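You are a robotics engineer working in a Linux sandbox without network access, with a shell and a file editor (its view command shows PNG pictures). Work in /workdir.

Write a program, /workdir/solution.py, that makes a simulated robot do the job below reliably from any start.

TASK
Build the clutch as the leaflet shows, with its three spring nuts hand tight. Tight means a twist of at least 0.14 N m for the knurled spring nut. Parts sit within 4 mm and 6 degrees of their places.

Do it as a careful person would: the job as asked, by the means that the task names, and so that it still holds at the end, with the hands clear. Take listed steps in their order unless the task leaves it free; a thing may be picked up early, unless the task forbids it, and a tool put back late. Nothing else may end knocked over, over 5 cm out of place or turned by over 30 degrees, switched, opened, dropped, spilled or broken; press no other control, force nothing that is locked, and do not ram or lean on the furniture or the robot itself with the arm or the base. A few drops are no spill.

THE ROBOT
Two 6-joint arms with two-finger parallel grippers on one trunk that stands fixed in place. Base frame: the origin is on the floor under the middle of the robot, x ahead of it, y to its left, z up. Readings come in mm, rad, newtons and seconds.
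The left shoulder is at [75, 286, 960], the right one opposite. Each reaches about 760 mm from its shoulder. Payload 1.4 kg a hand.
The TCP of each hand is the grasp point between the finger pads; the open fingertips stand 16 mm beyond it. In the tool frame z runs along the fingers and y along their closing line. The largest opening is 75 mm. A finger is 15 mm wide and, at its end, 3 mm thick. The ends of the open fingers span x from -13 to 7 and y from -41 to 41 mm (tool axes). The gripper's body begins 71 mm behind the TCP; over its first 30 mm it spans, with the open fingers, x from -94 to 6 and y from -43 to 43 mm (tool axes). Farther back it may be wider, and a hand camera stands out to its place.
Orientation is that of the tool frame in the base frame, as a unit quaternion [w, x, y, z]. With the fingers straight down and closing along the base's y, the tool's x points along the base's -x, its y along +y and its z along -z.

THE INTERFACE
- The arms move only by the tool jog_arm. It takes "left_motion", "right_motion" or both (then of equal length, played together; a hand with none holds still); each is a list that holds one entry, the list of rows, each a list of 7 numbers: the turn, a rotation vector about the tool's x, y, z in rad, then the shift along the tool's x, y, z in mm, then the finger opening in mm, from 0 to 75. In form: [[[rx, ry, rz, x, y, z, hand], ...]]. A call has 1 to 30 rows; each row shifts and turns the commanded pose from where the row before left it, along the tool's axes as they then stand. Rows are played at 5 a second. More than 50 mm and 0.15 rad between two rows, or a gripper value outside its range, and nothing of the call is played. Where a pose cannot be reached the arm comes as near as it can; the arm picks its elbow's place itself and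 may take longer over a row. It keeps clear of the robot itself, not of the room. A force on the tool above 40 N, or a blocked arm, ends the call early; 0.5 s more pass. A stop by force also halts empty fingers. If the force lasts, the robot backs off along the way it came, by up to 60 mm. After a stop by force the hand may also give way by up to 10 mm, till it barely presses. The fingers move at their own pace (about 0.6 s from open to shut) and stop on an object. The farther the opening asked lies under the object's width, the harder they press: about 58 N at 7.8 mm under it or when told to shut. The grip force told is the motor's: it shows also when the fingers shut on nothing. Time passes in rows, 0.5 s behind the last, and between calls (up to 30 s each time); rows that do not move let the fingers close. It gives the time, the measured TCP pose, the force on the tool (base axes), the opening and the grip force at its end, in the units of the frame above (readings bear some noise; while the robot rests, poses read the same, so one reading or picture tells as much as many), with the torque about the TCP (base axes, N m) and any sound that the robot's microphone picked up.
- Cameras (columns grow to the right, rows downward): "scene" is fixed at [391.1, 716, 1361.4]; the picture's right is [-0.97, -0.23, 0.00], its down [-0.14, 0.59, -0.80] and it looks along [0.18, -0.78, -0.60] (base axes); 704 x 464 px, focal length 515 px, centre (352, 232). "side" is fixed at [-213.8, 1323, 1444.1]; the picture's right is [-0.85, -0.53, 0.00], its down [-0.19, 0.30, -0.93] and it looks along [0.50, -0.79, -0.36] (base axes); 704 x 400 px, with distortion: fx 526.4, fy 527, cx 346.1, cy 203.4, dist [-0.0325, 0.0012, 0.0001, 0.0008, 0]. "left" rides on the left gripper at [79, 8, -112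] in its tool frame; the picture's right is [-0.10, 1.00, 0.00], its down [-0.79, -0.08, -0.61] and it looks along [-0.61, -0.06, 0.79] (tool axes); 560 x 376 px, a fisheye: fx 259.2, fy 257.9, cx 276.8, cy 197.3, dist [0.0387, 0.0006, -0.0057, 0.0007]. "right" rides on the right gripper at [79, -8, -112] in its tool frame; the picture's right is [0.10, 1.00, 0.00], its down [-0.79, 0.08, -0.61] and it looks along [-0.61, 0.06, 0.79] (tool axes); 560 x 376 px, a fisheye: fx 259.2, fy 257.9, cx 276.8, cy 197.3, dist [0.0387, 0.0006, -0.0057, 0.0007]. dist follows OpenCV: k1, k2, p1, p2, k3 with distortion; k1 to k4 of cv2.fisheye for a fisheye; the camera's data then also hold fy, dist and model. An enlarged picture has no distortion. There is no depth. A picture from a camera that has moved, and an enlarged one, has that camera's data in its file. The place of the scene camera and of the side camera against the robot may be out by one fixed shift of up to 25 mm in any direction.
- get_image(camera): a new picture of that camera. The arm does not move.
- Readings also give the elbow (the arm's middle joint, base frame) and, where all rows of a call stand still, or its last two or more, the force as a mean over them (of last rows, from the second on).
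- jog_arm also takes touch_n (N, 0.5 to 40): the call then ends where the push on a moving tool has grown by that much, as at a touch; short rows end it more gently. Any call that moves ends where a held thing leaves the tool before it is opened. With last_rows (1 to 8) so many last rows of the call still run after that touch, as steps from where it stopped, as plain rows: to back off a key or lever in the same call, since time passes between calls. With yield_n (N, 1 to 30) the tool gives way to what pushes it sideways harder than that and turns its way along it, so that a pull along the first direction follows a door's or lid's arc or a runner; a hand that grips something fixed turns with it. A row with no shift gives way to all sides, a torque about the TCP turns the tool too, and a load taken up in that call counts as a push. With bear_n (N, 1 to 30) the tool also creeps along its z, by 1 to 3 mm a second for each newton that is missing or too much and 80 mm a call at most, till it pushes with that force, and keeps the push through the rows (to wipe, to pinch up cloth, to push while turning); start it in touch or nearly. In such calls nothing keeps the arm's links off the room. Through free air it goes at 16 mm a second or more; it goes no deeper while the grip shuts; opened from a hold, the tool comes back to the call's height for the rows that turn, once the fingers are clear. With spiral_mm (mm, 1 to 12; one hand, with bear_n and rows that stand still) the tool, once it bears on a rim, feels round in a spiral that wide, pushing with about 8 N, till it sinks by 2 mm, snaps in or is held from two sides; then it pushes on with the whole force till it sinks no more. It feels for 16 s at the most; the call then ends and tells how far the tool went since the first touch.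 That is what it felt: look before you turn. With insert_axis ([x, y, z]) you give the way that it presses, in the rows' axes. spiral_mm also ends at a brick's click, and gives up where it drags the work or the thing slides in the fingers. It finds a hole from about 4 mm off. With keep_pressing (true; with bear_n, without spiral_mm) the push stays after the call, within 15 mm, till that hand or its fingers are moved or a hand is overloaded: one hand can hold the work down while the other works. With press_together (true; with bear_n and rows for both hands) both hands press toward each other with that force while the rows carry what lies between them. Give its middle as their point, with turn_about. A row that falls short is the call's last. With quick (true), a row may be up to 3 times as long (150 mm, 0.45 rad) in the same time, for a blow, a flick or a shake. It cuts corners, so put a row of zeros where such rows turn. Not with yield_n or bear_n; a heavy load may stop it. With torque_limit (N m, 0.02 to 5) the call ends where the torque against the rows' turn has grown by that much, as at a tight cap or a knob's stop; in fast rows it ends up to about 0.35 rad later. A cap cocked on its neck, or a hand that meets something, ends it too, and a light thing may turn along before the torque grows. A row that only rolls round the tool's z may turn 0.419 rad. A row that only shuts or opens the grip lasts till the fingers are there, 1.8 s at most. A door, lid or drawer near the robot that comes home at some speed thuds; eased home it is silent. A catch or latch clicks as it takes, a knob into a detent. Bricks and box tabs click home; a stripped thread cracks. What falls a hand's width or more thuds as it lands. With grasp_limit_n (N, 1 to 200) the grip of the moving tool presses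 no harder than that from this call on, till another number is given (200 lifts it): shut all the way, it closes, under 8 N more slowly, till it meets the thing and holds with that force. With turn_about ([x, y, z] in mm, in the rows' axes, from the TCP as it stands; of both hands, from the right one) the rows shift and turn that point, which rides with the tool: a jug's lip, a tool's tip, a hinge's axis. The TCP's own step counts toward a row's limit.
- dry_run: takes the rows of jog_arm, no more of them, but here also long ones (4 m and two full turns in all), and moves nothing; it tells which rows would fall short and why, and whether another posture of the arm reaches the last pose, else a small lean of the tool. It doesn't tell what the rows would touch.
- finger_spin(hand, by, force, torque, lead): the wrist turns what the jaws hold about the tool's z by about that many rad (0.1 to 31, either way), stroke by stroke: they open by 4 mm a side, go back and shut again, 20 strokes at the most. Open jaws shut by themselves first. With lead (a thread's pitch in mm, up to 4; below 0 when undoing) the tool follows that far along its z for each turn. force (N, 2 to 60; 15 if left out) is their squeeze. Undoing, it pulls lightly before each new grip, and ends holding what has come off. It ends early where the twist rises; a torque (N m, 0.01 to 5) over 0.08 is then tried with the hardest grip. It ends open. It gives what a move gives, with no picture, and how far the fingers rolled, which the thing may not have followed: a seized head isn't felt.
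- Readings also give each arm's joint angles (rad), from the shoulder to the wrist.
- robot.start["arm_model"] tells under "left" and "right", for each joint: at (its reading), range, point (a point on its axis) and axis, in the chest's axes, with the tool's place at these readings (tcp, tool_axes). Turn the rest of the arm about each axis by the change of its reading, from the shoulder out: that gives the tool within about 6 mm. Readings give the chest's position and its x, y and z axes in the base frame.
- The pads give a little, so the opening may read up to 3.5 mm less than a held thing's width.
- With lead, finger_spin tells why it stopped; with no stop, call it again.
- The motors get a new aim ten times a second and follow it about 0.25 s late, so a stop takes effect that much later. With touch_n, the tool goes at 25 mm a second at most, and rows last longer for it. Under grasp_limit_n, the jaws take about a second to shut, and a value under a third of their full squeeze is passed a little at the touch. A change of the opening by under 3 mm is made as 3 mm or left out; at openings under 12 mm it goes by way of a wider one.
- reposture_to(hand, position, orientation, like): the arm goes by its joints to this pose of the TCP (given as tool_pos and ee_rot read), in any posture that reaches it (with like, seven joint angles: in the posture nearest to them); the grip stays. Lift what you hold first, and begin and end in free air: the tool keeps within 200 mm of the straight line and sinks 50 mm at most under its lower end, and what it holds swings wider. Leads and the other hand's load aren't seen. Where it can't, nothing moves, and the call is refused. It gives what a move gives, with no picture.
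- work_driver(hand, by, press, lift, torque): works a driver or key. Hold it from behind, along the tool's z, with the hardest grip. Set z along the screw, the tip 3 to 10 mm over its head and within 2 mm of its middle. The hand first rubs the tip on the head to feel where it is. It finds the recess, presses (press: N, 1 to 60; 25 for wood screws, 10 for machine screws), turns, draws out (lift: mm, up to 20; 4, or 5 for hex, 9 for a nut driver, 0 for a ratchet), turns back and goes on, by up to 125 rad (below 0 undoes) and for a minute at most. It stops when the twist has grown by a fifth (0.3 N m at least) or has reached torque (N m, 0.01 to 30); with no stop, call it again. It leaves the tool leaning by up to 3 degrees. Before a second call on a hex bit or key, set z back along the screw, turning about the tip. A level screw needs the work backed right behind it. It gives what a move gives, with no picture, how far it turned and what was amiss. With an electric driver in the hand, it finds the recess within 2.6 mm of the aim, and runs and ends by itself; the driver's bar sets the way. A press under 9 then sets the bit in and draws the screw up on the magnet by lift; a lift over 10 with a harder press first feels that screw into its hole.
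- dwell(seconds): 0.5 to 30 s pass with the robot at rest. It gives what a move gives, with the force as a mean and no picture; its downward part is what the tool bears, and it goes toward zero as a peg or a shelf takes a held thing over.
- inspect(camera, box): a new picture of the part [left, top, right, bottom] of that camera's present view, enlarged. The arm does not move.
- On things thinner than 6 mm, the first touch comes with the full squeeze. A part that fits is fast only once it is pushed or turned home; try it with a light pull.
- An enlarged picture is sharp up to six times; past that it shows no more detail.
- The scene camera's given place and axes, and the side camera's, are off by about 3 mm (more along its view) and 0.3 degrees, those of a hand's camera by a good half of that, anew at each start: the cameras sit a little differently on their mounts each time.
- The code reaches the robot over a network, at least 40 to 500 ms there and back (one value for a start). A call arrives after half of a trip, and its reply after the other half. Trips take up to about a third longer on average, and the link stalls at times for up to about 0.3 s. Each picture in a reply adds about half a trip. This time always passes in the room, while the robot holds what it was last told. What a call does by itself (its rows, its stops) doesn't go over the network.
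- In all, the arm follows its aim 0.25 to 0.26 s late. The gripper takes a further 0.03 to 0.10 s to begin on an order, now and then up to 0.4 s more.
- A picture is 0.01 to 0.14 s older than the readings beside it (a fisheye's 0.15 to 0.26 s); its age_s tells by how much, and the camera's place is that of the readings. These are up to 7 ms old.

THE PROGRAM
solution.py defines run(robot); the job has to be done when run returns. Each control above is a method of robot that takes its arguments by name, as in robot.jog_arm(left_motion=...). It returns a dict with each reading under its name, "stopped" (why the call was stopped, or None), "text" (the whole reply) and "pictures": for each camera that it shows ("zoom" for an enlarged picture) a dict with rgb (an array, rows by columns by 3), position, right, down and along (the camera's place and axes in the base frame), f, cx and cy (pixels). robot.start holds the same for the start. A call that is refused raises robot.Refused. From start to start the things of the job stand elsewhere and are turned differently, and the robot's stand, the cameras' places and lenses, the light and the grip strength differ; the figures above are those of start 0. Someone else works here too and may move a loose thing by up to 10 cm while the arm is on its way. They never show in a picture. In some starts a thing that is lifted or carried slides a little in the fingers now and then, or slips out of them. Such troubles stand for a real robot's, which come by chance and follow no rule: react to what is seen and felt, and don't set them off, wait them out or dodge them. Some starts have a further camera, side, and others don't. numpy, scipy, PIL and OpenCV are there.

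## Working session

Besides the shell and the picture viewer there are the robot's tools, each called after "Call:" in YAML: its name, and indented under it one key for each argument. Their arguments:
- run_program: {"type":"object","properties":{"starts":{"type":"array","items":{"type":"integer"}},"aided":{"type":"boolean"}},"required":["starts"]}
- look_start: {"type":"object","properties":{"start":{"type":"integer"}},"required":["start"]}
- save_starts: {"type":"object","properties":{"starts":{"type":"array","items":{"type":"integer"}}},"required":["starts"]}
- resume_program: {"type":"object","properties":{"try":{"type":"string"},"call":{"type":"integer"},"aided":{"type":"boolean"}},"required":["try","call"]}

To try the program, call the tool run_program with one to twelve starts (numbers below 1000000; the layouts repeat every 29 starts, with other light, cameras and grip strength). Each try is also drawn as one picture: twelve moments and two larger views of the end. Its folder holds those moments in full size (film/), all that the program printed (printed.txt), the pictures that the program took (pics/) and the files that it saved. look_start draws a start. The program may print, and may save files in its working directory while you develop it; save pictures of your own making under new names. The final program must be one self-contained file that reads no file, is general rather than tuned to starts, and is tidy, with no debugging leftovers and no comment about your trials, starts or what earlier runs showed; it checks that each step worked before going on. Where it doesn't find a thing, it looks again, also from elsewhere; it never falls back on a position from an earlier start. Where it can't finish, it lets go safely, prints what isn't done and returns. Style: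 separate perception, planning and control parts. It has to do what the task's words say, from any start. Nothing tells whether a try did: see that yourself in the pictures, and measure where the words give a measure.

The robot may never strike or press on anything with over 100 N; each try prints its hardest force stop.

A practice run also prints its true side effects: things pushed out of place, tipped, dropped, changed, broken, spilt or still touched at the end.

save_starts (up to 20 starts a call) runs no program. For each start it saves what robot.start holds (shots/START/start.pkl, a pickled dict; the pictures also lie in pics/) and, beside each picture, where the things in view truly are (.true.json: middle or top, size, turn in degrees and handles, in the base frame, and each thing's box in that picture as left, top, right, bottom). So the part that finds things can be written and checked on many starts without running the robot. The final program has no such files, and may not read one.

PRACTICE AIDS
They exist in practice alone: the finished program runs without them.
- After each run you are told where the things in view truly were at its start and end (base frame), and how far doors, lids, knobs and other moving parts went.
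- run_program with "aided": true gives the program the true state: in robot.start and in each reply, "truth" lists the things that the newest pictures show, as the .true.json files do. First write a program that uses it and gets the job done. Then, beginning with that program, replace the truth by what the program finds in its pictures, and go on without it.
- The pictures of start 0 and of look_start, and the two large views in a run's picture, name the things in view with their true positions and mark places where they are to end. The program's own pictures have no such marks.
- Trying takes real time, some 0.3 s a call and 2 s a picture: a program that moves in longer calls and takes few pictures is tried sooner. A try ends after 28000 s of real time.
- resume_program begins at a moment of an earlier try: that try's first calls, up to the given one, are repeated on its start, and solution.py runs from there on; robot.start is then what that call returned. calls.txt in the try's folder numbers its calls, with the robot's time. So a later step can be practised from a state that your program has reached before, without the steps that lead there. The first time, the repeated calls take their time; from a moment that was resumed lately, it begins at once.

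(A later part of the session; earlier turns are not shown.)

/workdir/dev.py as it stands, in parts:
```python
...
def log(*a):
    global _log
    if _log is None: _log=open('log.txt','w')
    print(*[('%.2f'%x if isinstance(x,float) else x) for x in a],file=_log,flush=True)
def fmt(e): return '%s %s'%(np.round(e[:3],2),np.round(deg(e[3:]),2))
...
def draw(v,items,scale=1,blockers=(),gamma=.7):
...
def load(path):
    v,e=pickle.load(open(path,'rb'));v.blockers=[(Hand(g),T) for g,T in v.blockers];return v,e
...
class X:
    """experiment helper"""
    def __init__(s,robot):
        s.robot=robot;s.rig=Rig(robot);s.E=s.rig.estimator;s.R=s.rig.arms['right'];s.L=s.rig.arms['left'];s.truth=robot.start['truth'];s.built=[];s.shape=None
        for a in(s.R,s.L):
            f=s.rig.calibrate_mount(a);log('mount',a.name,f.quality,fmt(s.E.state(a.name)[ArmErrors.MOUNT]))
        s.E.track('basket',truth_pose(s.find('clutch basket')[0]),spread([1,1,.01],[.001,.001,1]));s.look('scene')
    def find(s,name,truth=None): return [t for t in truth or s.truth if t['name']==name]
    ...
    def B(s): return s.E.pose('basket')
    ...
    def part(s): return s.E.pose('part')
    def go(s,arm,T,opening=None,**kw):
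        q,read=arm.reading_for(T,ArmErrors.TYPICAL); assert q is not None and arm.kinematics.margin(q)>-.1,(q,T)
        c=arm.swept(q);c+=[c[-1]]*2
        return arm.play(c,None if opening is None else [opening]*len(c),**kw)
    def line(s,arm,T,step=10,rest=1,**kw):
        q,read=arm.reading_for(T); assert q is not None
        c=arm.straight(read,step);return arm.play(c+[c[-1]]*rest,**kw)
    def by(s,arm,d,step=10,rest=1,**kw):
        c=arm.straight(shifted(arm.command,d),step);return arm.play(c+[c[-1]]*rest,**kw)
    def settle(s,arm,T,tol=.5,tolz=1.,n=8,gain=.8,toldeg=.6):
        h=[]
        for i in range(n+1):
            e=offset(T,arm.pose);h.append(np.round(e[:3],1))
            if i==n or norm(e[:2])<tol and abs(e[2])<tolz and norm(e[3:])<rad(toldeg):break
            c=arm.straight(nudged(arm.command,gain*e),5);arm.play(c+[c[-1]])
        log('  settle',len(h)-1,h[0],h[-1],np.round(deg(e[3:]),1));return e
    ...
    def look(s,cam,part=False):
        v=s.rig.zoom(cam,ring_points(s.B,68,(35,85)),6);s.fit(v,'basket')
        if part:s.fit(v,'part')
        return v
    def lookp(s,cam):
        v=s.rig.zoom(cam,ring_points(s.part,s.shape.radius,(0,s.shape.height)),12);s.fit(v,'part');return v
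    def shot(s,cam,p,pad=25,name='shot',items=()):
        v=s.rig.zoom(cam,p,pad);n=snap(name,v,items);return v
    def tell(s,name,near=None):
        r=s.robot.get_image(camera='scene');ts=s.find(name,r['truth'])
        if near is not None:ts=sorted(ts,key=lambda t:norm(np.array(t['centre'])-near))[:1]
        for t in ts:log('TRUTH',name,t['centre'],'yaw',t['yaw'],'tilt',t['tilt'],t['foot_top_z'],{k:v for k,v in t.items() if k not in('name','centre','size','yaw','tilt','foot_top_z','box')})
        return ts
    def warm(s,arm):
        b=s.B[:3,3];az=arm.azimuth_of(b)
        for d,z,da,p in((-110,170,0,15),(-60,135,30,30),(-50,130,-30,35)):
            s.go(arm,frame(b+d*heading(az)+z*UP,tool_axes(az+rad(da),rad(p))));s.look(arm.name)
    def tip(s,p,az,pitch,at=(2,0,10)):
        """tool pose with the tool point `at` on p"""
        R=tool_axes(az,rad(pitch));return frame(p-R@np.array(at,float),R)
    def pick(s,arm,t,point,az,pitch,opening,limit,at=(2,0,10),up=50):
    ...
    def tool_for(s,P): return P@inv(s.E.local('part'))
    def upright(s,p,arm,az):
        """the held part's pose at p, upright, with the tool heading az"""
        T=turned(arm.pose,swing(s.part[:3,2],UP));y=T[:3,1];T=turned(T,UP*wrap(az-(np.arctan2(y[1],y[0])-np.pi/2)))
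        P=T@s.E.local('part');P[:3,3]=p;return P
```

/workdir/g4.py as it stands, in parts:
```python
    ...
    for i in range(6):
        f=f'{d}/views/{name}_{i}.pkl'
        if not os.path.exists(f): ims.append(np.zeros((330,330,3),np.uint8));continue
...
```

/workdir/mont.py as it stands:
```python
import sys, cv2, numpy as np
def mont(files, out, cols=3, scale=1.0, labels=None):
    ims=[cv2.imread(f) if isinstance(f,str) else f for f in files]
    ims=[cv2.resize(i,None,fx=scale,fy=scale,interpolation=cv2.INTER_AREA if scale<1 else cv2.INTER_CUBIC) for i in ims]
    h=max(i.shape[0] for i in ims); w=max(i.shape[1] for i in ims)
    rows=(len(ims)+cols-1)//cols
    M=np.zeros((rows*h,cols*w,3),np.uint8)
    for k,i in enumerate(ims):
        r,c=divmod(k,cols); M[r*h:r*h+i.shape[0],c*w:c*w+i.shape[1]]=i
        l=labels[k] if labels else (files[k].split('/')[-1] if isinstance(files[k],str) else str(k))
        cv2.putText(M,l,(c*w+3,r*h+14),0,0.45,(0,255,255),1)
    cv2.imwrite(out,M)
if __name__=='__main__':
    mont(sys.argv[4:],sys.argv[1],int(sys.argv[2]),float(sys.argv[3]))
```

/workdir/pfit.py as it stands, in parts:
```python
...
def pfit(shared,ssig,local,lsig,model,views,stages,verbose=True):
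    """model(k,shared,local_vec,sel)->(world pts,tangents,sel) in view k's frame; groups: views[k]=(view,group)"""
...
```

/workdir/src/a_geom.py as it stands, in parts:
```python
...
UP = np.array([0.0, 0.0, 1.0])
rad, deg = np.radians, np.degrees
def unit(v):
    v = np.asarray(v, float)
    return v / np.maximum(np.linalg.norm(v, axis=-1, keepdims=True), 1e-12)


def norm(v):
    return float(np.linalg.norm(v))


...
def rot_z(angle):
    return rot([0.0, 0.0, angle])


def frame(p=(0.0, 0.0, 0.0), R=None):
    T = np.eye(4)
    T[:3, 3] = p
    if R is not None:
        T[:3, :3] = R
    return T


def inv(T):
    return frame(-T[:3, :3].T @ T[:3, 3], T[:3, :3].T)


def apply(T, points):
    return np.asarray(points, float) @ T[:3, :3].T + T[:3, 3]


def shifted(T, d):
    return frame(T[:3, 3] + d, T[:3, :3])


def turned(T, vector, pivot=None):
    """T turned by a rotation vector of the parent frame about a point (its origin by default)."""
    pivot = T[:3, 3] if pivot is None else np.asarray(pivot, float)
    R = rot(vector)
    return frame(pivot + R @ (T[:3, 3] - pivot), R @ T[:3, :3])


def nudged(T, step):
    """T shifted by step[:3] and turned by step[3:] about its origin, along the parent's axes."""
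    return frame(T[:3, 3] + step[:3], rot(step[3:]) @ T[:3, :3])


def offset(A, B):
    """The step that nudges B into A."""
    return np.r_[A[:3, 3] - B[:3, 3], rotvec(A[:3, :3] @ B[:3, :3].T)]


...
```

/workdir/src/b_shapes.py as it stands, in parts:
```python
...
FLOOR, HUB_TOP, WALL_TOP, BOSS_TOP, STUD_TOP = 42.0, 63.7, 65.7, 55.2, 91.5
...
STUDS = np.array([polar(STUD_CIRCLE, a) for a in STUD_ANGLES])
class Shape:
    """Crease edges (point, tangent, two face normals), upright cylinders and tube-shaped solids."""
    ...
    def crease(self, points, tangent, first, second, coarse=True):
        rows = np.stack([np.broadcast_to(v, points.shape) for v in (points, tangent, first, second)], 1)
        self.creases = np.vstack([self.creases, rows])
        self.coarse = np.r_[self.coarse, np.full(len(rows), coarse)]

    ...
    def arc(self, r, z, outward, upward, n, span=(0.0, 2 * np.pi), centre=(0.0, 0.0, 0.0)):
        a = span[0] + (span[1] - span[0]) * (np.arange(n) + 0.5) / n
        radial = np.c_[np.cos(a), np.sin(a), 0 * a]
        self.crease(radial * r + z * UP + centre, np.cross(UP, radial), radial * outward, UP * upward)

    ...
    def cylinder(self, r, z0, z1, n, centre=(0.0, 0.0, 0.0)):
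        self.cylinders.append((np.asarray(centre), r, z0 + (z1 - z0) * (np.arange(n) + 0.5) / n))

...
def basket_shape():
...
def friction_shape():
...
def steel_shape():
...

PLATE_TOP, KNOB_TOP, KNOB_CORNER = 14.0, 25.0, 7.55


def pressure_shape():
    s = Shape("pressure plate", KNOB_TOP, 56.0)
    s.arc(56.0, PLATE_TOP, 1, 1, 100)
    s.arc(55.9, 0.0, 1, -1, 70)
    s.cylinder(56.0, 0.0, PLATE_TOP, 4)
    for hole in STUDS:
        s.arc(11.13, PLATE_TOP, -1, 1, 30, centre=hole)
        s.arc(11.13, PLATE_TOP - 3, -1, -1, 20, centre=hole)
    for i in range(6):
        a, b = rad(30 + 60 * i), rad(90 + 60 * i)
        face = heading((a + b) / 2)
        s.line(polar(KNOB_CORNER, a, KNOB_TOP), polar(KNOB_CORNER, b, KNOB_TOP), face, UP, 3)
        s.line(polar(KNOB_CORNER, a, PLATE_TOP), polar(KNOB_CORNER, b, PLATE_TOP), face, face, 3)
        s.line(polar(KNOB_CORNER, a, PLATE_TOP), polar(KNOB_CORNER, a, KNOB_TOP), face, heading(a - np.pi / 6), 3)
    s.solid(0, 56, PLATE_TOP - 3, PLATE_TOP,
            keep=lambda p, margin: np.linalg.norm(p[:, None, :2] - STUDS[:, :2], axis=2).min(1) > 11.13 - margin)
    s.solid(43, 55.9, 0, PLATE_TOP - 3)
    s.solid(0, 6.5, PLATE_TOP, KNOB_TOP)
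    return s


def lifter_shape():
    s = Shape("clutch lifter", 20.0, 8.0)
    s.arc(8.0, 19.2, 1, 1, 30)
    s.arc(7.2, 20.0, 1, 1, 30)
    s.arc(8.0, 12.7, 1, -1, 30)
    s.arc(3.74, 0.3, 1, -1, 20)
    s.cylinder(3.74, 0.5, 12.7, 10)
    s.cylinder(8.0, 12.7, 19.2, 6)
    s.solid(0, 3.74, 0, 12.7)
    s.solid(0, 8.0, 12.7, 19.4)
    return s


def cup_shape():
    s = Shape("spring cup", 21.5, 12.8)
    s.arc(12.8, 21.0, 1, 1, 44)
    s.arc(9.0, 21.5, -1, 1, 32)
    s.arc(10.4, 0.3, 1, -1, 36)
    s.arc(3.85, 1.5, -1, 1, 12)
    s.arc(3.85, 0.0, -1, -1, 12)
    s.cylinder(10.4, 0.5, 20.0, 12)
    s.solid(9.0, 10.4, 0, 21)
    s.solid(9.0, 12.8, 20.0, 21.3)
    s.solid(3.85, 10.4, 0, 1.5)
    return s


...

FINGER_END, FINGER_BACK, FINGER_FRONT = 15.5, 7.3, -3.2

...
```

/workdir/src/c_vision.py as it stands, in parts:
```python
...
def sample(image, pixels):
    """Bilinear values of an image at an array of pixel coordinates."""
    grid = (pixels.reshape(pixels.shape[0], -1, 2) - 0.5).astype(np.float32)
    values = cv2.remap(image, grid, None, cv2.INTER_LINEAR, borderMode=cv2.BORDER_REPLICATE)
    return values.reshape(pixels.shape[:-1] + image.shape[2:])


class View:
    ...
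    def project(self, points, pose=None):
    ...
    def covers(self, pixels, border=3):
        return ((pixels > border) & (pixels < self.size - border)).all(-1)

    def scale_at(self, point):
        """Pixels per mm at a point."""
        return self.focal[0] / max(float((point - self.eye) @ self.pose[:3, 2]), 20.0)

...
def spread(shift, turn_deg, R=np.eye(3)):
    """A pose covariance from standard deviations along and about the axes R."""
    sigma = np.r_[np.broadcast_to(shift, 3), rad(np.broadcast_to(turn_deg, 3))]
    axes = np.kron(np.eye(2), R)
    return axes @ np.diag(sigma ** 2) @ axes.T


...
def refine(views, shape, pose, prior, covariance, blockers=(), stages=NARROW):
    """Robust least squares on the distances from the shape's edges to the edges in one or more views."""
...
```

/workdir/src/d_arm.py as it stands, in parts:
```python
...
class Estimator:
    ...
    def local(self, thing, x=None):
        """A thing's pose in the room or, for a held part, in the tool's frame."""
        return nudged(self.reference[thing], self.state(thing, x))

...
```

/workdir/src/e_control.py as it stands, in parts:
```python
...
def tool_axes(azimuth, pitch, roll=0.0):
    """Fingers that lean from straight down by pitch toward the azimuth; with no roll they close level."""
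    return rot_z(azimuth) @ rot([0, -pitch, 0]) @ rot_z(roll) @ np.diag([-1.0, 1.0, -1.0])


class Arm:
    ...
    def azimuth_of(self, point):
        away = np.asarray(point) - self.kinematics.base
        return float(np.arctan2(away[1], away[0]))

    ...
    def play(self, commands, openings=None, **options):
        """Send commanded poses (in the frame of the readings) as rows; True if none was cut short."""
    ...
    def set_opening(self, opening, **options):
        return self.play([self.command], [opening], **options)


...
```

View /workdir/tmp/a.png

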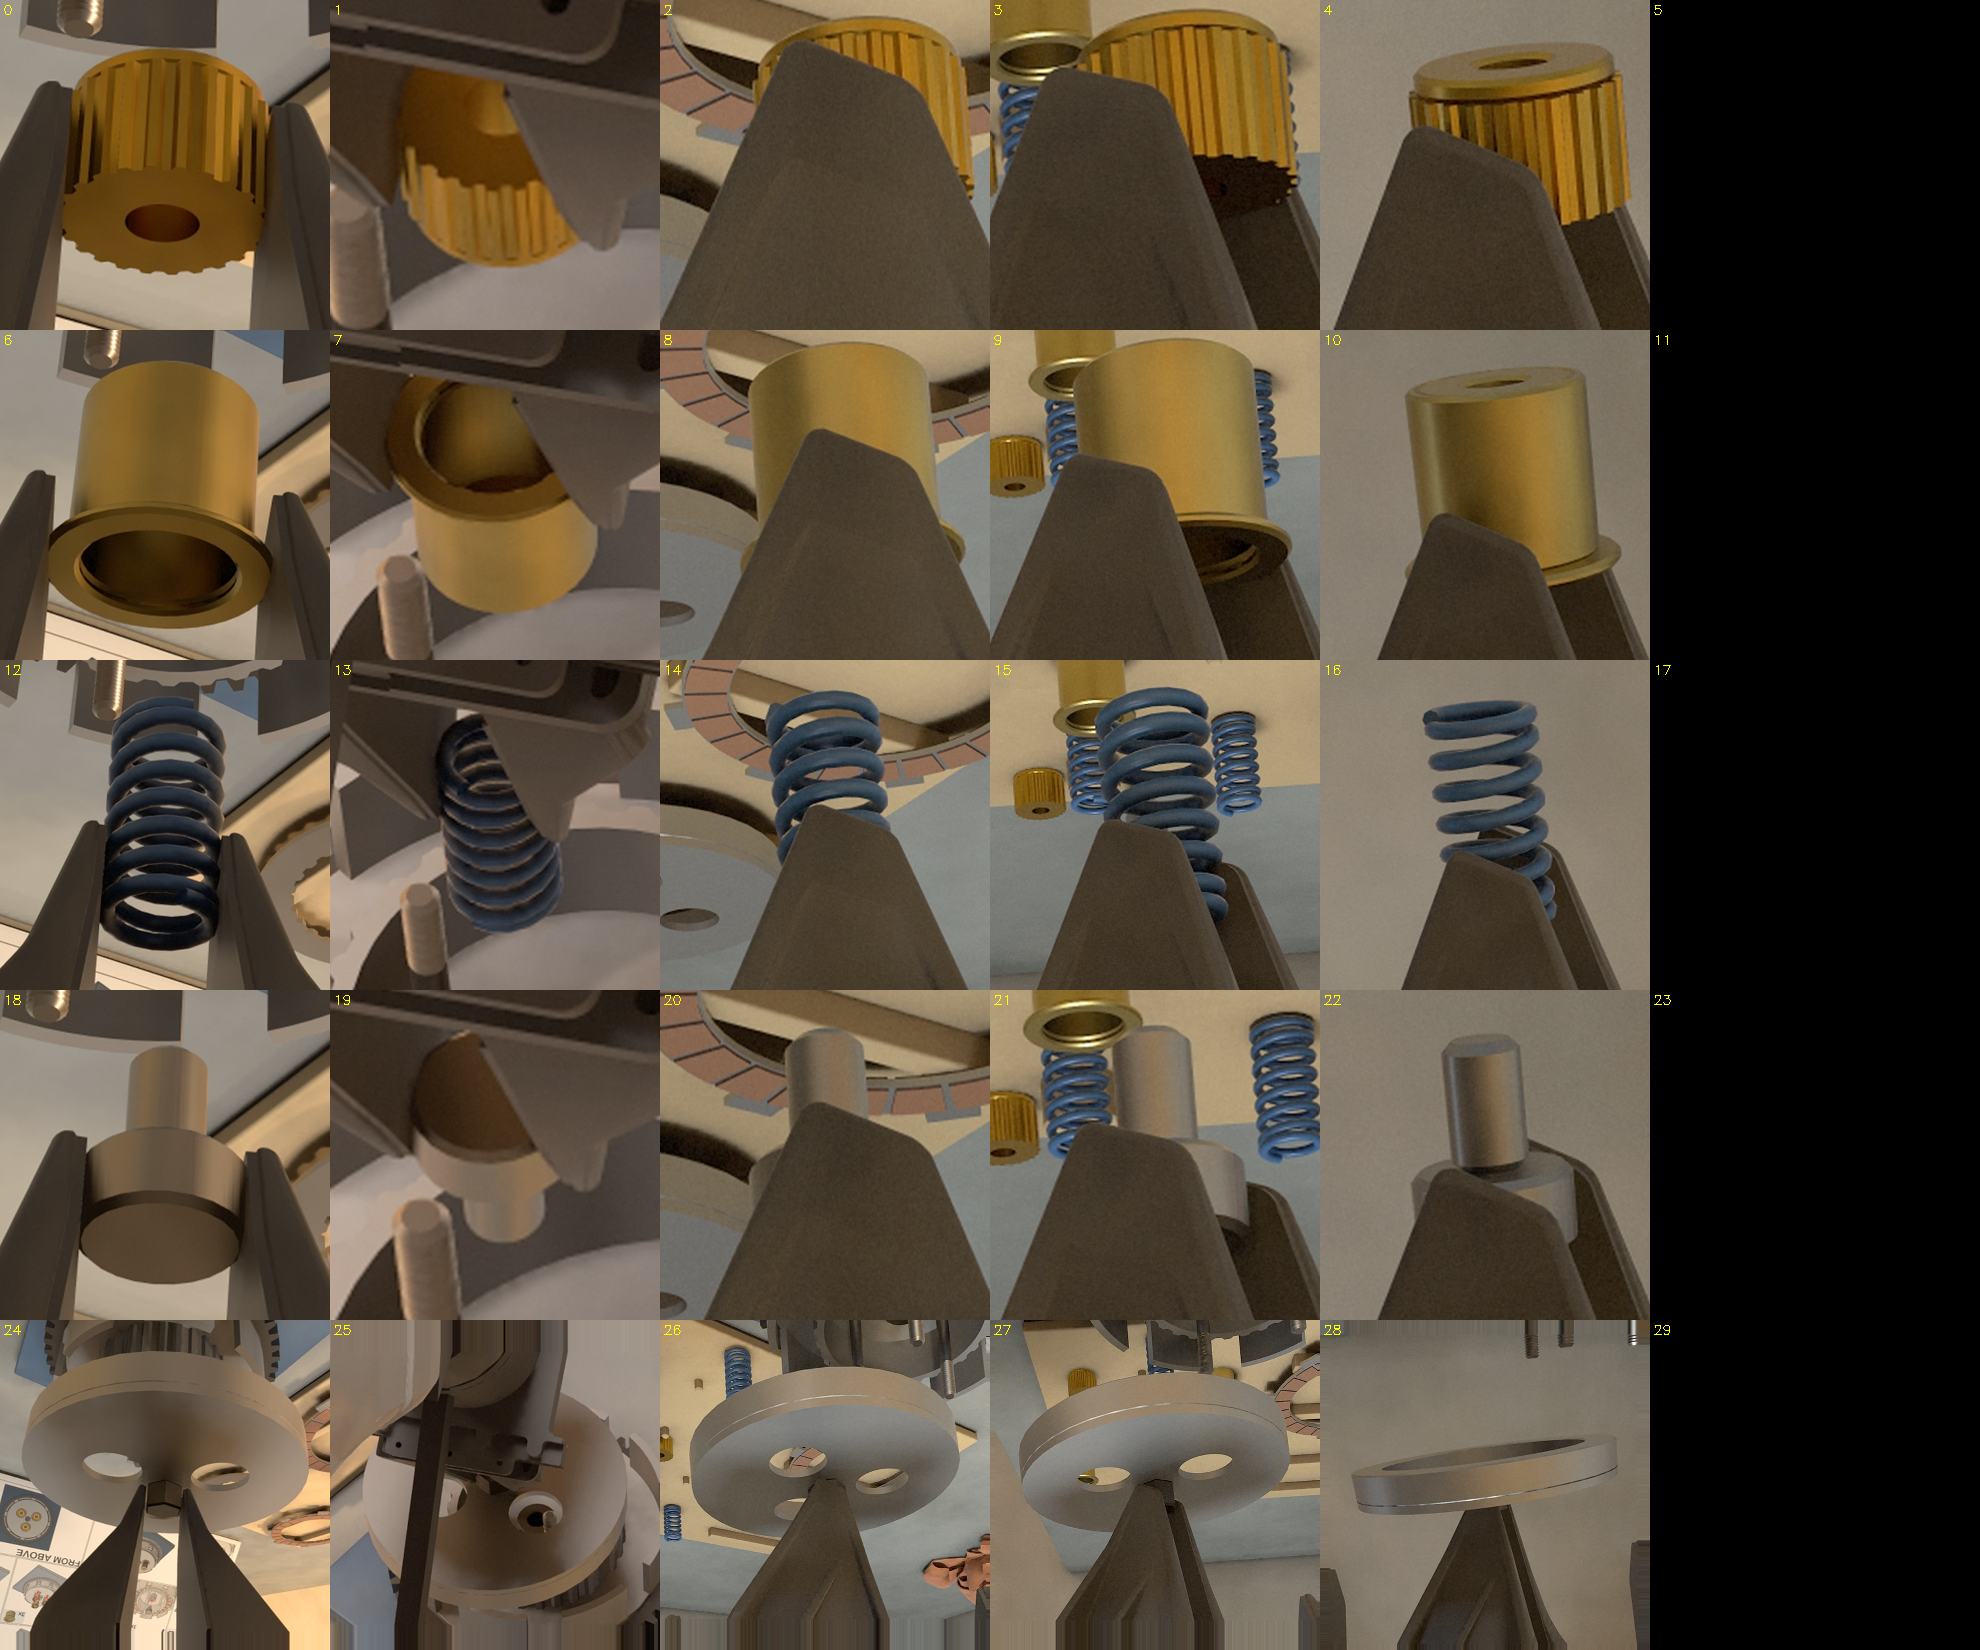

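```bash
cd /workdir
cat > g5.py <<'E'
from dev import *
from mont import mont
d='runs/012_start23';ims=[]
def rect(v,T,R,H,s):
    c=T[:3,3];w=unit(np.cross(T[:3,2],v.eye-c));U,V=np.meshgrid(np.arange(-R,R,1/s),np.arange(H+6,-6,-1/s))
    im=sample((255*(v.rgb[...,::-1]/255)**.55).astype(np.uint8),v.project(c+U[...,None]*w+V[...,None]*T[:3,2]))
    for z in range(0,int(H)+5,5):cv2.line(im,(0,int((H+6-z)*s)),(14,int((H+6-z)*s)),(0,255,0))
    return im
for n,i in(('clutch spring',4),('clutch spring',0),('knurled spring nut',4),('clutch lifter',4)):
    v,e=load(f'{d}/views/{n}_{i}.pkl');ims.append(rect(v,e['pose'],12,32,14))
    print(n,apply(inv(e['pose']),v.eye))
mont(ims,'tmp/a.png',4,1.0)
E
python3 g5.py
```

```text
clutch spring [  14.98 -219.31  -29.03]
clutch spring [110.03  43.83 103.16]
knurled spring nut [-218.78  -20.01  -38.1 ]
clutch lifter [   0.51 -219.72  -35.56]
```

View /workdir/tmp/a.png

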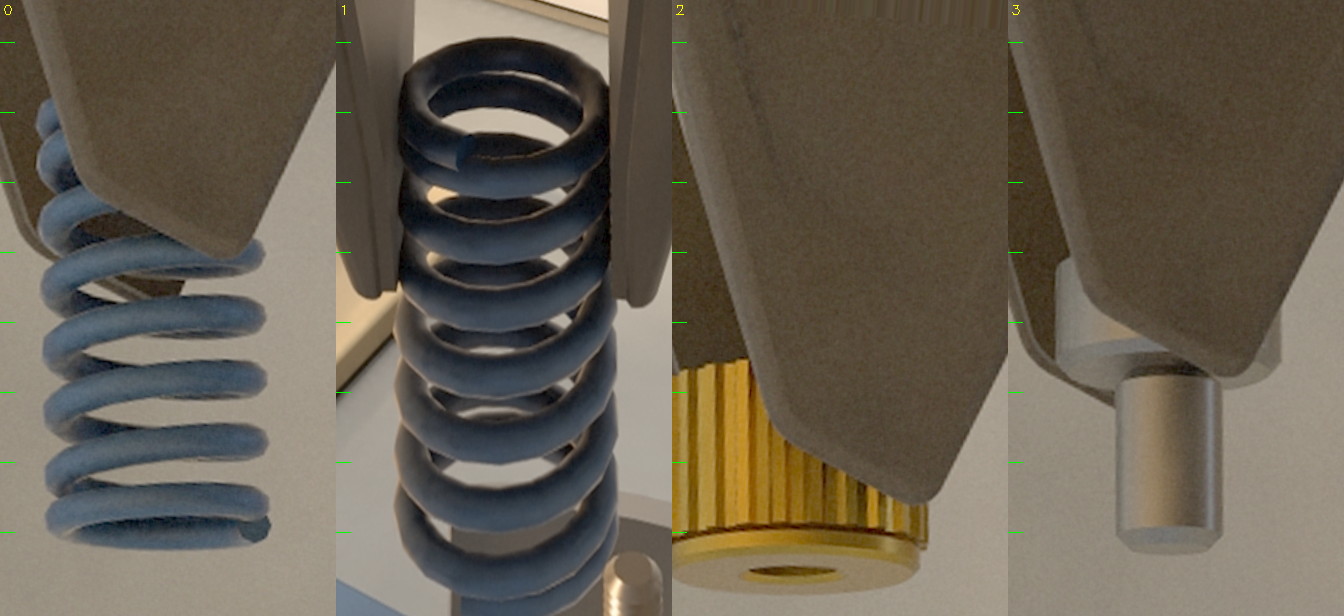

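```bash
cd /workdir && python3 - <<'E'
s=open('src/b_shapes.py').read()
a=s.index('def lifter_shape');b=s.index('FINGER_END, FINGER_BACK')
s=s[:a]+'''def turned_shape(name, profile, solids):
    """A round part from its outline (r, z), which runs from the underside outward, up and inward again."""
    profile = np.array(profile, float)
    s = Shape(name, profile[:, 1].max(), profile[:, 0].max())
    for before, (r, z), after in zip(np.roll(profile, 1, 0), profile, np.roll(profile, -1, 0)):
        if r > 0:
            a = np.linspace(0, 2 * np.pi, 4 * int(r) + 4, endpoint=False)
            radial = np.c_[np.cos(a), np.sin(a), 0 * a]
            faces = [radial * dz - UP * dr for dr, dz in unit([(r, z) - before, after - (r, z)])]
            s.crease(radial * r + z * UP, np.cross(UP, radial), *faces)
            if after[0] == r and after[1] > z + 1.2:
                s.cylinder(r, z, after[1], int(after[1] - z))
    for solid in solids:
        s.solid(*solid)
    return s


def lifter_shape(stem=3.8, head=8.0, neck=13.0, top=20.0, tip=0.9, bevel=0.8):
    return turned_shape("clutch lifter", [(0, 0), (stem - tip, 0), (stem, tip), (stem, neck), (head, neck),
                                          (head, top - bevel), (head - bevel, top), (0, top)],
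                        [(0, stem, 0.6, neck), (0, head, neck, top - 0.6)])


def cup_shape(body=10.4, flange=12.7, neck=20.3, top=21.7, bore=9.0, hole=3.85, bevel=0.4):
    return turned_shape("spring cup", [(hole, 0), (body - bevel, 0), (body, bevel), (body, neck), (flange, neck),
                                       (flange, top), (bore, top), (bore, 1.5), (hole, 1.5)],
                        [(bore, body, 0.3, top), (bore, flange, neck, top), (hole, body, 0.3, 1.5)])


def nut_shape(rim=9.2, collar=8.9, neck=1.8, top=13.0, hole=3.1, sink=3.5, bevel=0.4):
    return turned_shape("knurled spring nut", [(sink, 0), (collar - bevel, 0), (collar, bevel), (collar, neck),
                                               (rim, neck), (rim, top), (hole, top), (hole, 0.4)],
                        [(hole, collar, 0.3, top), (hole, rim - 0.1, neck, top)])


class Spring(Shape):
    """A right-handed coil whose end turns lie flatter."""

    def __init__(self, coil=6.85, wire=1.15, turns=8.0, end=0.75, rise=1.0, low=1.1, high=30.9):
        super().__init__("clutch spring", 32.0, 8.0)
        self.coil, self.wire = coil, wire
        self.knots = np.array([0, end, turns - end, turns]), np.array([low, low + rise, high - rise, high])
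        t = np.linspace(0.02, turns - 0.02, 150)
        self.middle, self.along = self.point(t), unit(self.point(t + 0.01) - self.point(t - 0.01))
        self.solid(coil - wire, coil + wire, 0, 32.0)

    def point(self, t):
        return np.c_[self.coil * np.cos(2 * np.pi * t), self.coil * np.sin(2 * np.pi * t), np.interp(t, *self.knots)]

    def edges(self, eye):
        side = self.wire * unit(np.cross(self.along, eye - self.middle))
        points = np.vstack([self.middle + side, self.middle - side])
        return points, np.vstack([self.along] * 2), np.ones(len(points), bool)

    def hides(self, points, eye):
        hidden = super().hides(points, eye) if len(points) > 300 else np.ones(len(points), bool)
        rays, middle = unit(eye - points[hidden]), self.point(np.linspace(0, self.knots[0][-1], 320))
        away = middle - points[hidden, None]
        along = np.einsum("nmk,nk->nm", away, rays)
        hidden[hidden] = (((away * away).sum(2) - along ** 2 < (0.97 * self.wire) ** 2) & (along > 1.5)).any(1)
        return hidden


BASKET, FRICTION, STEEL, PRESSURE = basket_shape(), friction_shape(), steel_shape(), pressure_shape()
LIFTER, CUP, SPRING, NUT = lifter_shape(), cup_shape(), Spring(), nut_shape()

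'''+s[b:]
s=s.replace("np.linspace(0, 2 * np.pi, 4 * int(r) + 4, endpoint=False)","np.linspace(0, 2 * np.pi, 36 if r > 6 else 18, endpoint=False)").replace("s.cylinder(r, z, after[1], int(after[1] - z))","s.cylinder(r, z, after[1], 10 if after[1] > z + 3 else 2)").replace("after[1] > z + 1.2:","after[1] > z:")
s=s.replace("def pressure_shape():","def pressure_shape(PLATE_TOP=PLATE_TOP, KNOB_TOP=KNOB_TOP, KNOB_CORNER=KNOB_CORNER, phase=0.0, rim=56.0, hole_r=11.13, thick=3.0, circle=1.0):")
s=s.replace("a, b = rad(30 + 60 * i), rad(90 + 60 * i)","a, b = rad(phase + 60 * i), rad(phase + 60 + 60 * i)")
s=s.replace("""    s.arc(56.0, PLATE_TOP, 1, 1, 100)
    s.arc(55.9, 0.0, 1, -1, 70)
    s.cylinder(56.0, 0.0, PLATE_TOP, 4)
    for hole in STUDS:
        s.arc(11.13, PLATE_TOP, -1, 1, 30, centre=hole)
        s.arc(11.13, PLATE_TOP - 3, -1, -1, 20, centre=hole)""","""    s.arc(rim, PLATE_TOP, 1, 1, 100)
    s.arc(rim, 0.0, 1, -1, 70)
    s.cylinder(rim, 0.0, PLATE_TOP, 4)
    for hole in STUDS * circle:
        s.arc(hole_r, PLATE_TOP, -1, 1, 30, centre=hole)
        s.arc(hole_r, PLATE_TOP - thick, -1, -1, 20, centre=hole)""")
open('src/b_shapes.py','w').write(s)
E
cat > g6.py <<'E'
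from pfit import *
from mont import mont
import inspect,functools
d='runs/012_start23';ims=[]
for name,build,sig in(('knurled spring nut',nut_shape,[.3,.4,.5,.6,.3,.3,.15]),('spring cup',cup_shape,[.3,.3,.6,.6,.3,.3,.15]),('clutch lifter',lifter_shape,[.2,.2,.6,.4,.3,.3]),('clutch spring',Spring,[.2,.2,.3,.2,.7,.01,.6]),('pressure plate',pressure_shape,[.5,.5,.4,4,.3,.3,.5,.01])):
    if len(sys.argv)>1 and sys.argv[1] not in name: continue
    sg=inspect.signature(build).parameters;p0=np.array([v.default for v in sg.values()]);n=len(p0)
    V=[load(f'{d}/views/{name}_{i}.pkl') for i in range(5)];T=V[0][1]['pose'];vs=[v for v,e in V]
    for v in vs: v.blockers=v.blockers[1:]
    cached=functools.lru_cache(200)(lambda p:build(*p));S=build()
    best=None
    for yaw in (np.arange(12)*np.pi/6 if build is Spring else [0]):
      for dd in (-4,-2,0,2):
        G=shifted(T@frame(R=rot_z(yaw)),dd*unit(T[:3,3]-vs[0].eye))
        f=refine(vs,S,G,G,spread(3,[3,3,20 if build is Spring else 1]),stages=WIDE)
        if best is None or f.quality>best.quality:best=f
    T=best.pose;print(name,best.quality,fmt(offset(T,V[0][1]['pose'])))
    def model(k,sh,lo,sel):
        S=cached(tuple(sh[:n]));P=nudged(T,sh[n:]+lo);v=vs[k];pts,tg,_=S.edges(apply(inv(T),v.eye));w=apply(P,pts);t=tg@P[:3,:3].T
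        if sel is None: sel=(len(w),np.flatnonzero(v.covers(v.project(w))&(np.linalg.norm(np.cross(t,unit(w-v.eye)),axis=1)>.25)&~v.hidden(w,[(S,P)])))
        assert len(w)==sel[0]
        return w[sel[1]],t[sel[1]],sel
    sh,lo,sd,Q=pfit(np.r_[p0,np.zeros(6)],np.r_[sig,2,2,2,.05,.05,.3],np.zeros((5,6)),[.15]*3+[.001]*3,model,[(v,i) for i,v in enumerate(vs)],[(10,1.5,4),(10,1.5,3),(6,1.2,2.2),(4,1,1.3),(3,1,.9)],False)
    print('  ',', '.join('%s=%.2f'%x for x in zip(sg,sh)),'sd',sd[:n],'Q',Q,np.abs(lo[:,:3]).max())
    P=nudged(T,sh[n:]);S=cached(tuple(sh[:n]));print('   in hand',fmt(offset(inv(vs[0].blockers[0][1])@P,np.eye(4))))
    for k in(0,3,4):
        v=vs[k];im=draw(v,[(S,nudged(P,lo[k]))],scale=2);c=v.project(apply(P,[0,0,S.height/2]))*2;r=2*v.scale_at(P[:3,3])*(max(S.radius,S.height/2)*1.2+3)
        ims.append(cv2.resize(cv2.getRectSubPix(im,(int(2*r),int(2*r)),tuple(c)),(380,380),interpolation=cv2.INTER_AREA))
mont([ims[i*3+k] for k in range(3) for i in range(len(ims)//3)],'tmp/a.png',len(ims)//3,1.0)
E
time python3 g6.py
```

```text
knurled spring nut 0.4972539295473632 [ 2.65  1.3  -2.6 ] [-0.96 -1.01 -0.  ]
   rim=9.08, collar=9.03, neck=1.54, top=13.15, hole=3.34, sink=3.78, bevel=0.49 sd [0.04 0.04 0.03 0.05 0.04 0.15 0.04] Q [0.64 0.5  0.69 0.59 0.77] 0.14638212324224284
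   in hand [ 2.61  0.16 22.24] [134.21 -92.5  -30.16]
spring cup 0.6672265586236475 [ 1.96  1.38 -2.43] [-0.94  1.53  0.  ]
   body=10.56, flange=12.52, neck=20.55, top=22.14, bore=9.40, hole=4.18, bevel=0.45 sd [0.04 0.03 0.05 0.05 0.03 0.14 0.04] Q [0.8  0.69 0.6  0.66 0.69] 0.11102235544225908
   in hand [ 8.52  0.54 29.64] [126.64 -98.94 -27.83]
clutch lifter 0.6012738483994051 [ 0.34  0.25 -0.93] [-1.05  1.28 -0.  ]
   stem=3.81, head=8.02, neck=13.33, top=20.67, tip=0.99, bevel=0.81 sd [0.02 0.03 0.06 0.06 0.06 0.03] Q [0.82 0.71 0.69 0.76 0.72] 0.1429476741259661
   in hand [ 9.7  -0.   26.94] [-172.78  -14.13   39.37]
clutch spring 0.6618565798456697 [ 0.56  0.32 -0.64] [-0.76  1.87 37.49]
   coil=6.84, wire=1.13, turns=7.80, end=0.88, rise=1.32, low=1.10, high=30.62 sd [0.01 0.01 0.01 0.02 0.08 0.01 0.1 ] Q [0.7  0.6  0.75 0.7  0.73] 0.1186555560936016
   in hand [12.04  0.19 34.71] [168.24 -31.14 -37.6 ]
pressure plate 0.7387918582401555 [ 0.54  0.5  -0.59] [-0.01 -0.22  0.2 ]
   PLATE_TOP=13.83, KNOB_TOP=24.74, KNOB_CORNER=7.20, phase=3.24, rim=56.23, hole_r=11.36, thick=3.04, circle=1.00 sd [0.05 0.14 0.12 1.79 0.04 0.04 0.08 0.  ] Q [0.75 0.68 0.81 0.75 0.76] 0.2202375349901775
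   in hand [12.67 -0.04 30.58] [ 108.55 -108.8   -32.47]
real	0m3.857s
user	0m3.888s
sys	0m0.160s
```

View /workdir/tmp/a.png

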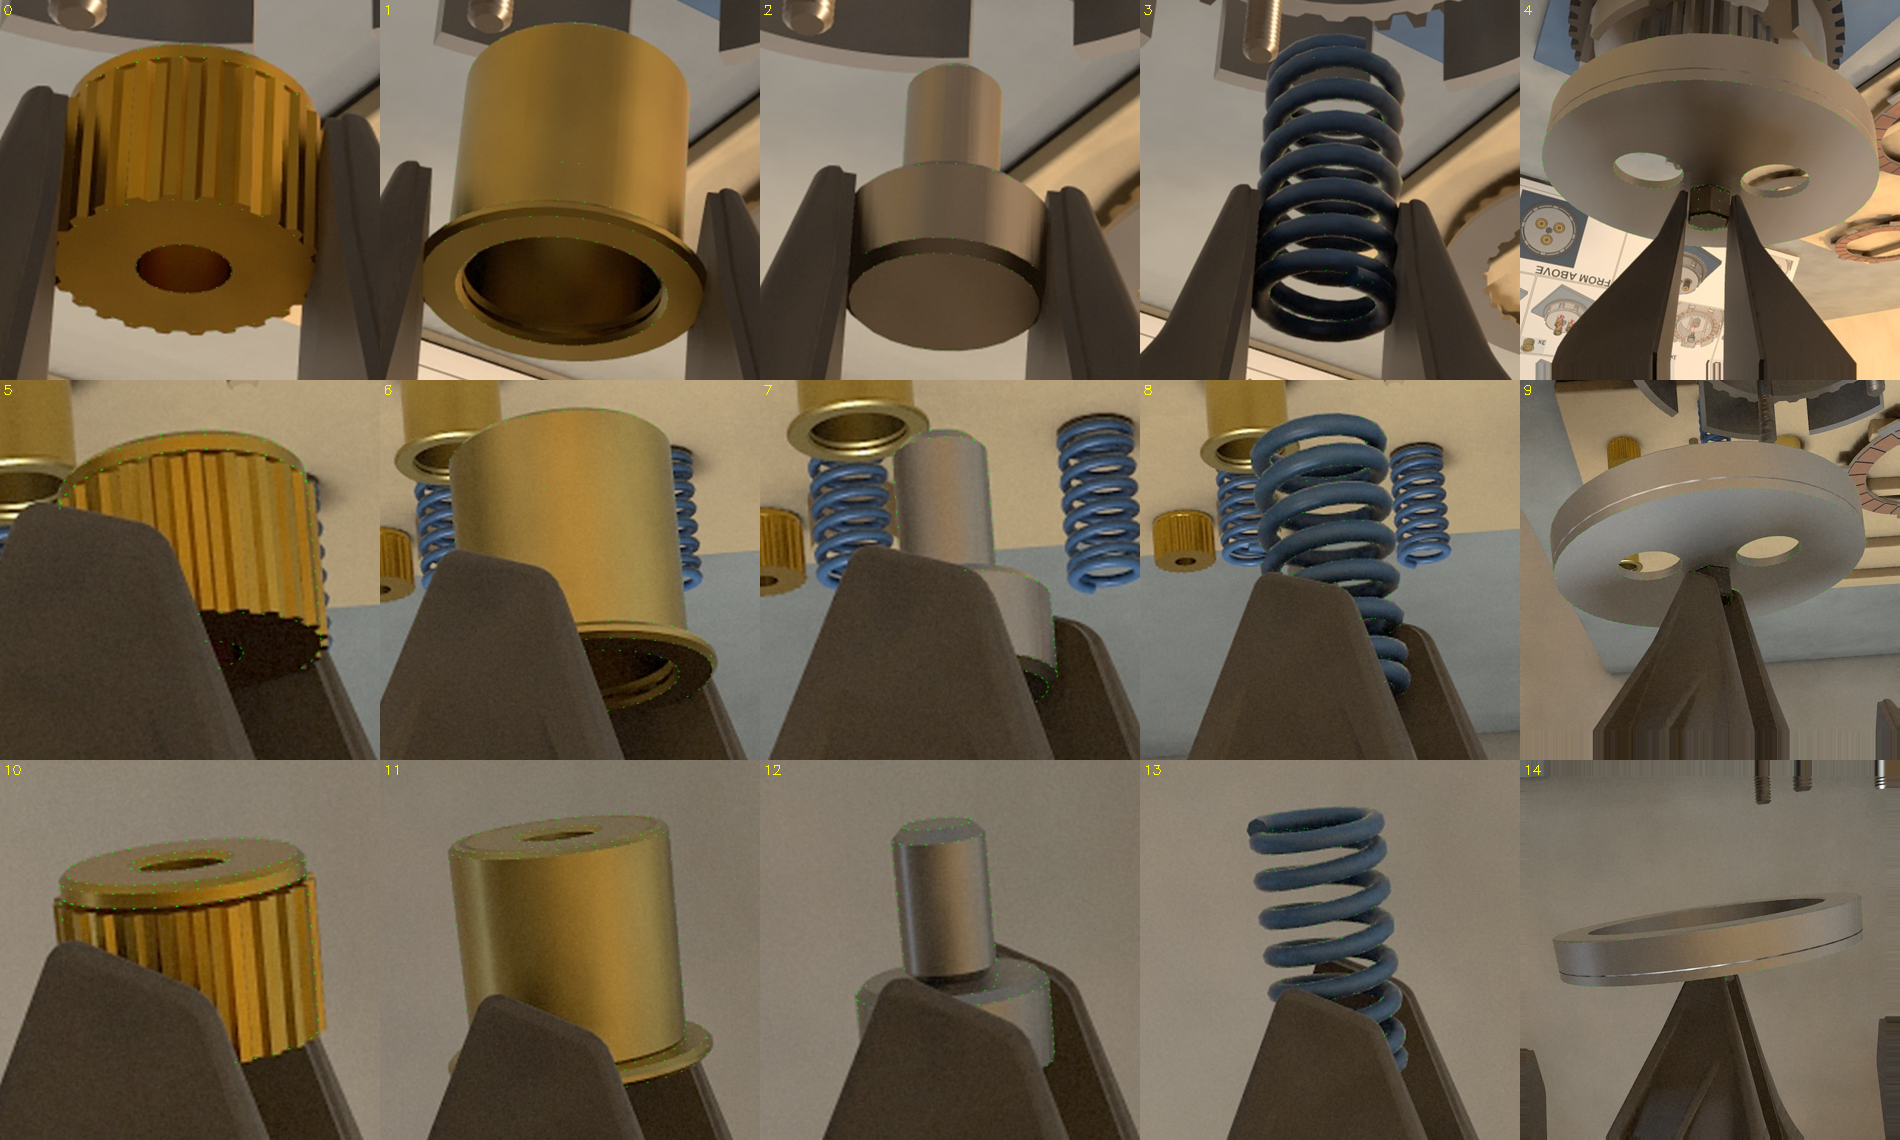

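```bash
cd /workdir && python3 - <<'E'
s=open('src/b_shapes.py').read()
s=s.replace("stem=3.8, head=8.0, neck=13.0, top=20.0, tip=0.9, bevel=0.8","stem=3.8, head=8.0, neck=13.3, top=20.6, tip=1.0, bevel=0.8")
s=s.replace("body=10.4, flange=12.7, neck=20.3, top=21.7, bore=9.0, hole=3.85, bevel=0.4","body=10.52, flange=12.5, neck=20.5, top=22.05, bore=9.37, hole=4.17, bevel=0.45")
s=s.replace("coil=6.85, wire=1.15, turns=8.0, end=0.75, rise=1.0, low=1.1, high=30.9","coil=6.83, wire=1.13, turns=7.8, end=0.88, rise=1.32, low=1.2, high=30.65")
a=s.index('def nut_shape');b=s.index('class Spring')
s=s[:a]+'''def nut_shape(rim=9.08, collar=9.0, neck=1.53, top=13.1, hole=3.33, sink=3.77, bevel=0.49, ribs=9.3):
    s = turned_shape("knurled spring nut", [(sink, 0), (collar - bevel, 0), (collar, bevel), (collar, neck),
                                            (rim, neck), (rim, top), (hole, top), (hole, 0.4)],
                     [(hole, collar, 0.3, top), (hole, rim, neck, top)])
    s.cylinders = []
    s.cylinder(ribs, neck, top, 10)
    return s


'''+s[b:]
s=s.replace("phase=0.0, rim=56.0, hole_r=11.13","phase=30.0, rim=56.1, hole_r=11.33").replace("PLATE_TOP, KNOB_TOP, KNOB_CORNER = 14.0, 25.0, 7.55","PLATE_TOP, KNOB_TOP, KNOB_CORNER = 13.85, 24.8, 7.55")
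open('src/b_shapes.py','w').write(s)
E
sed -i 's/\[.3,.4,.5,.6,.3,.3,.15\]/[.3,.4,.5,.6,.3,.3,.15,.3]/' g6.py; python3 g6.py nut;python3 g6.py press
cat > solution.py <<'E'
import sys; sys.path.insert(0,'/workdir')
from dev import *
def run(robot):
    x=X(robot);R=x.R;L=x.L;x.warm(L);x.go(L,frame([330,330,960],tool_axes(0,.2)));x.warm(R)
    t=x.find('knurled spring nut')[0];p=np.array(t['centre'])
    x.pick(R,t,(0,0,8),R.azimuth_of(p),25,32,15)
    studs=apply(x.B,STUDS);k=np.argmin([norm(s-R.kinematics.base) for s in studs]);az=R.azimuth_of(studs[k])
    c=x.B[:3,3]+90*UP;x.go(L,x.tip(c,L.azimuth_of(c)-rad(25),35,(10,0,100)));x.look('left')
    goal=lambda h:x.tool_for(x.upright(apply(x.B,STUDS[k]+UP*(STUD_TOP+h)),R,az))
    rel=lambda:apply(inv(x.B),x.part[:3,3])-STUDS[k]-UP*STUD_TOP
    x.by(R,70*UP);x.go(R,goal(25));x.look('right');x.lookp('left');x.lookp('right')
    x.line(R,goal(4),5);x.lookp('left');x.look('right');x.settle(R,goal(3),.4,1.5);x.lookp('left');x.look('right');x.settle(R,goal(2),.3,1.)
    log('CALL',x.rig.reply['clock'],rel())
    for i in range(5):
        e=offset(goal(0),R.pose);x.by(R,-2*UP+np.r_[.7*e[:2],0],1);log('down',rel(),'cmd-read',offset(R.command,R.read)[:3],R.force,R.gap)
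    x.look('right');x.lookp('left');log(rel());x.tell('knurled spring nut',studs[k])
    for i in range(3):
        c=R.command;piv=apply(R.read@x.E.local('part'),[0,0,6])
        R.play([turned(c,-UP*rad(5*j),piv) for j in range(1,5)]);log('turn',rel(),R.force,R.torque,[k for k in x.rig.reply if 'sound' in k])
    x.look('right');x.lookp('left');log(rel());x.tell('knurled spring nut',studs[k])
    R.set_opening(30);x.shot('right',studs[k]+95*UP);x.shot('left',studs[k]+95*UP);x.tell('knurled spring nut',studs[k]);x.tell('clutch basket')
E
```

```text
knurled spring nut 0.5305657878450046 [ 2.58  1.36 -2.66] [-1.61 -1.2  -0.  ]
   rim=9.07, collar=9.04, neck=1.54, top=13.15, hole=3.34, sink=3.80, bevel=0.51, ribs=9.14 sd [0.04 0.05 0.03 0.05 0.04 0.14 0.04 0.09] Q [0.63 0.47 0.67 0.59 0.76] 0.12734003830458676
   in hand [ 2.62  0.14 22.26] [ 125.94 -101.45  -28.25]
pressure plate 0.7654919022830613 [ 0.58  0.5  -0.47] [ 0.01 -0.18  0.16]
   PLATE_TOP=13.83, KNOB_TOP=24.79, KNOB_CORNER=7.65, phase=29.35, rim=56.23, hole_r=11.36, thick=3.05, circle=1.00 sd [0.05 0.14 0.1  1.1  0.04 0.04 0.08 0.  ] Q [0.78 0.7  0.82 0.77 0.76] 0.22316360017542972
   in hand [12.66 -0.04 30.58] [ 108.56 -108.8   -32.48]
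```

Call:
run_program:
  starts: [23]
  aided: true

```text
start 23: the program ran to its end; ended at 97 s after 78 calls; force stops 0; side effects: none; picture: runs/013_start23/film.png
truly, at the start (base frame, mm): clutch basket middle [502.0, -14.0, 786.0], turned -84.0 degrees; friction plate middle [456.0, 166.0, 760.0], turned -87.0 degrees; steel plate middle [449.0, 316.0, 759.0], turned -87.0 degrees; friction plate middle [599.0, 323.0, 760.0], turned -87.0 degrees; steel plate middle [606.0, 173.0, 759.0], turned -87.0 degrees; friction plate middle [620.0, -190.0, 760.0], turned -90.0 degrees; clutch lifter middle [489.0, -395.0, 759.0], turned 152.0 degrees; pressure plate middle [620.0, -340.0, 770.0], turned -90.0 degrees; spring cup middle [525.0, -176.0, 760.0], turned -94.0 degrees; clutch spring middle [483.0, -130.0, 765.0], turned -177.0 degrees; spring cup middle [417.0, -282.0, 760.0], turned -156.0 degrees; clutch spring middle [469.0, -334.0, 765.0], turned 91.0 degrees; spring cup middle [471.0, -286.0, 760.0], turned 108.0 degrees; clutch spring middle [520.0, -344.0, 765.0], turned -110.0 degrees; knurled spring nut middle [430.0, -165.0, 755.0], turned -90.0 degrees; knurled spring nut middle [471.0, -240.0, 755.0], turned 131.0 degrees
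truly, at the end (base frame, mm): clutch basket middle [502.0, -14.0, 786.0], turned -84.0 degrees; friction plate middle [456.0, 166.0, 760.0], turned -87.0 degrees; steel plate middle [449.0, 316.0, 759.0], turned -87.0 degrees; friction plate middle [599.0, 323.0, 760.0], turned -87.0 degrees; steel plate middle [606.0, 173.0, 759.0], turned -87.0 degrees; friction plate middle [620.0, -190.0, 760.0], turned -90.0 degrees; clutch lifter middle [489.0, -395.0, 759.0], turned 152.0 degrees; pressure plate middle [620.0, -340.0, 770.0], turned -90.0 degrees; spring cup middle [525.0, -176.0, 760.0], turned -94.0 degrees; clutch spring middle [483.0, -130.0, 765.0], turned -177.0 degrees; spring cup middle [417.0, -282.0, 760.0], turned -156.0 degrees; clutch spring middle [469.0, -334.0, 765.0], turned 91.0 degrees; spring cup middle [471.0, -286.0, 760.0], turned 108.0 degrees; clutch spring middle [520.0, -344.0, 765.0], turned -110.0 degrees; knurled spring nut middle [506.0, -66.0, 791.0], turned 146.0 degrees; knurled spring nut middle [471.0, -240.0, 755.0], turned 131.0 degrees
```

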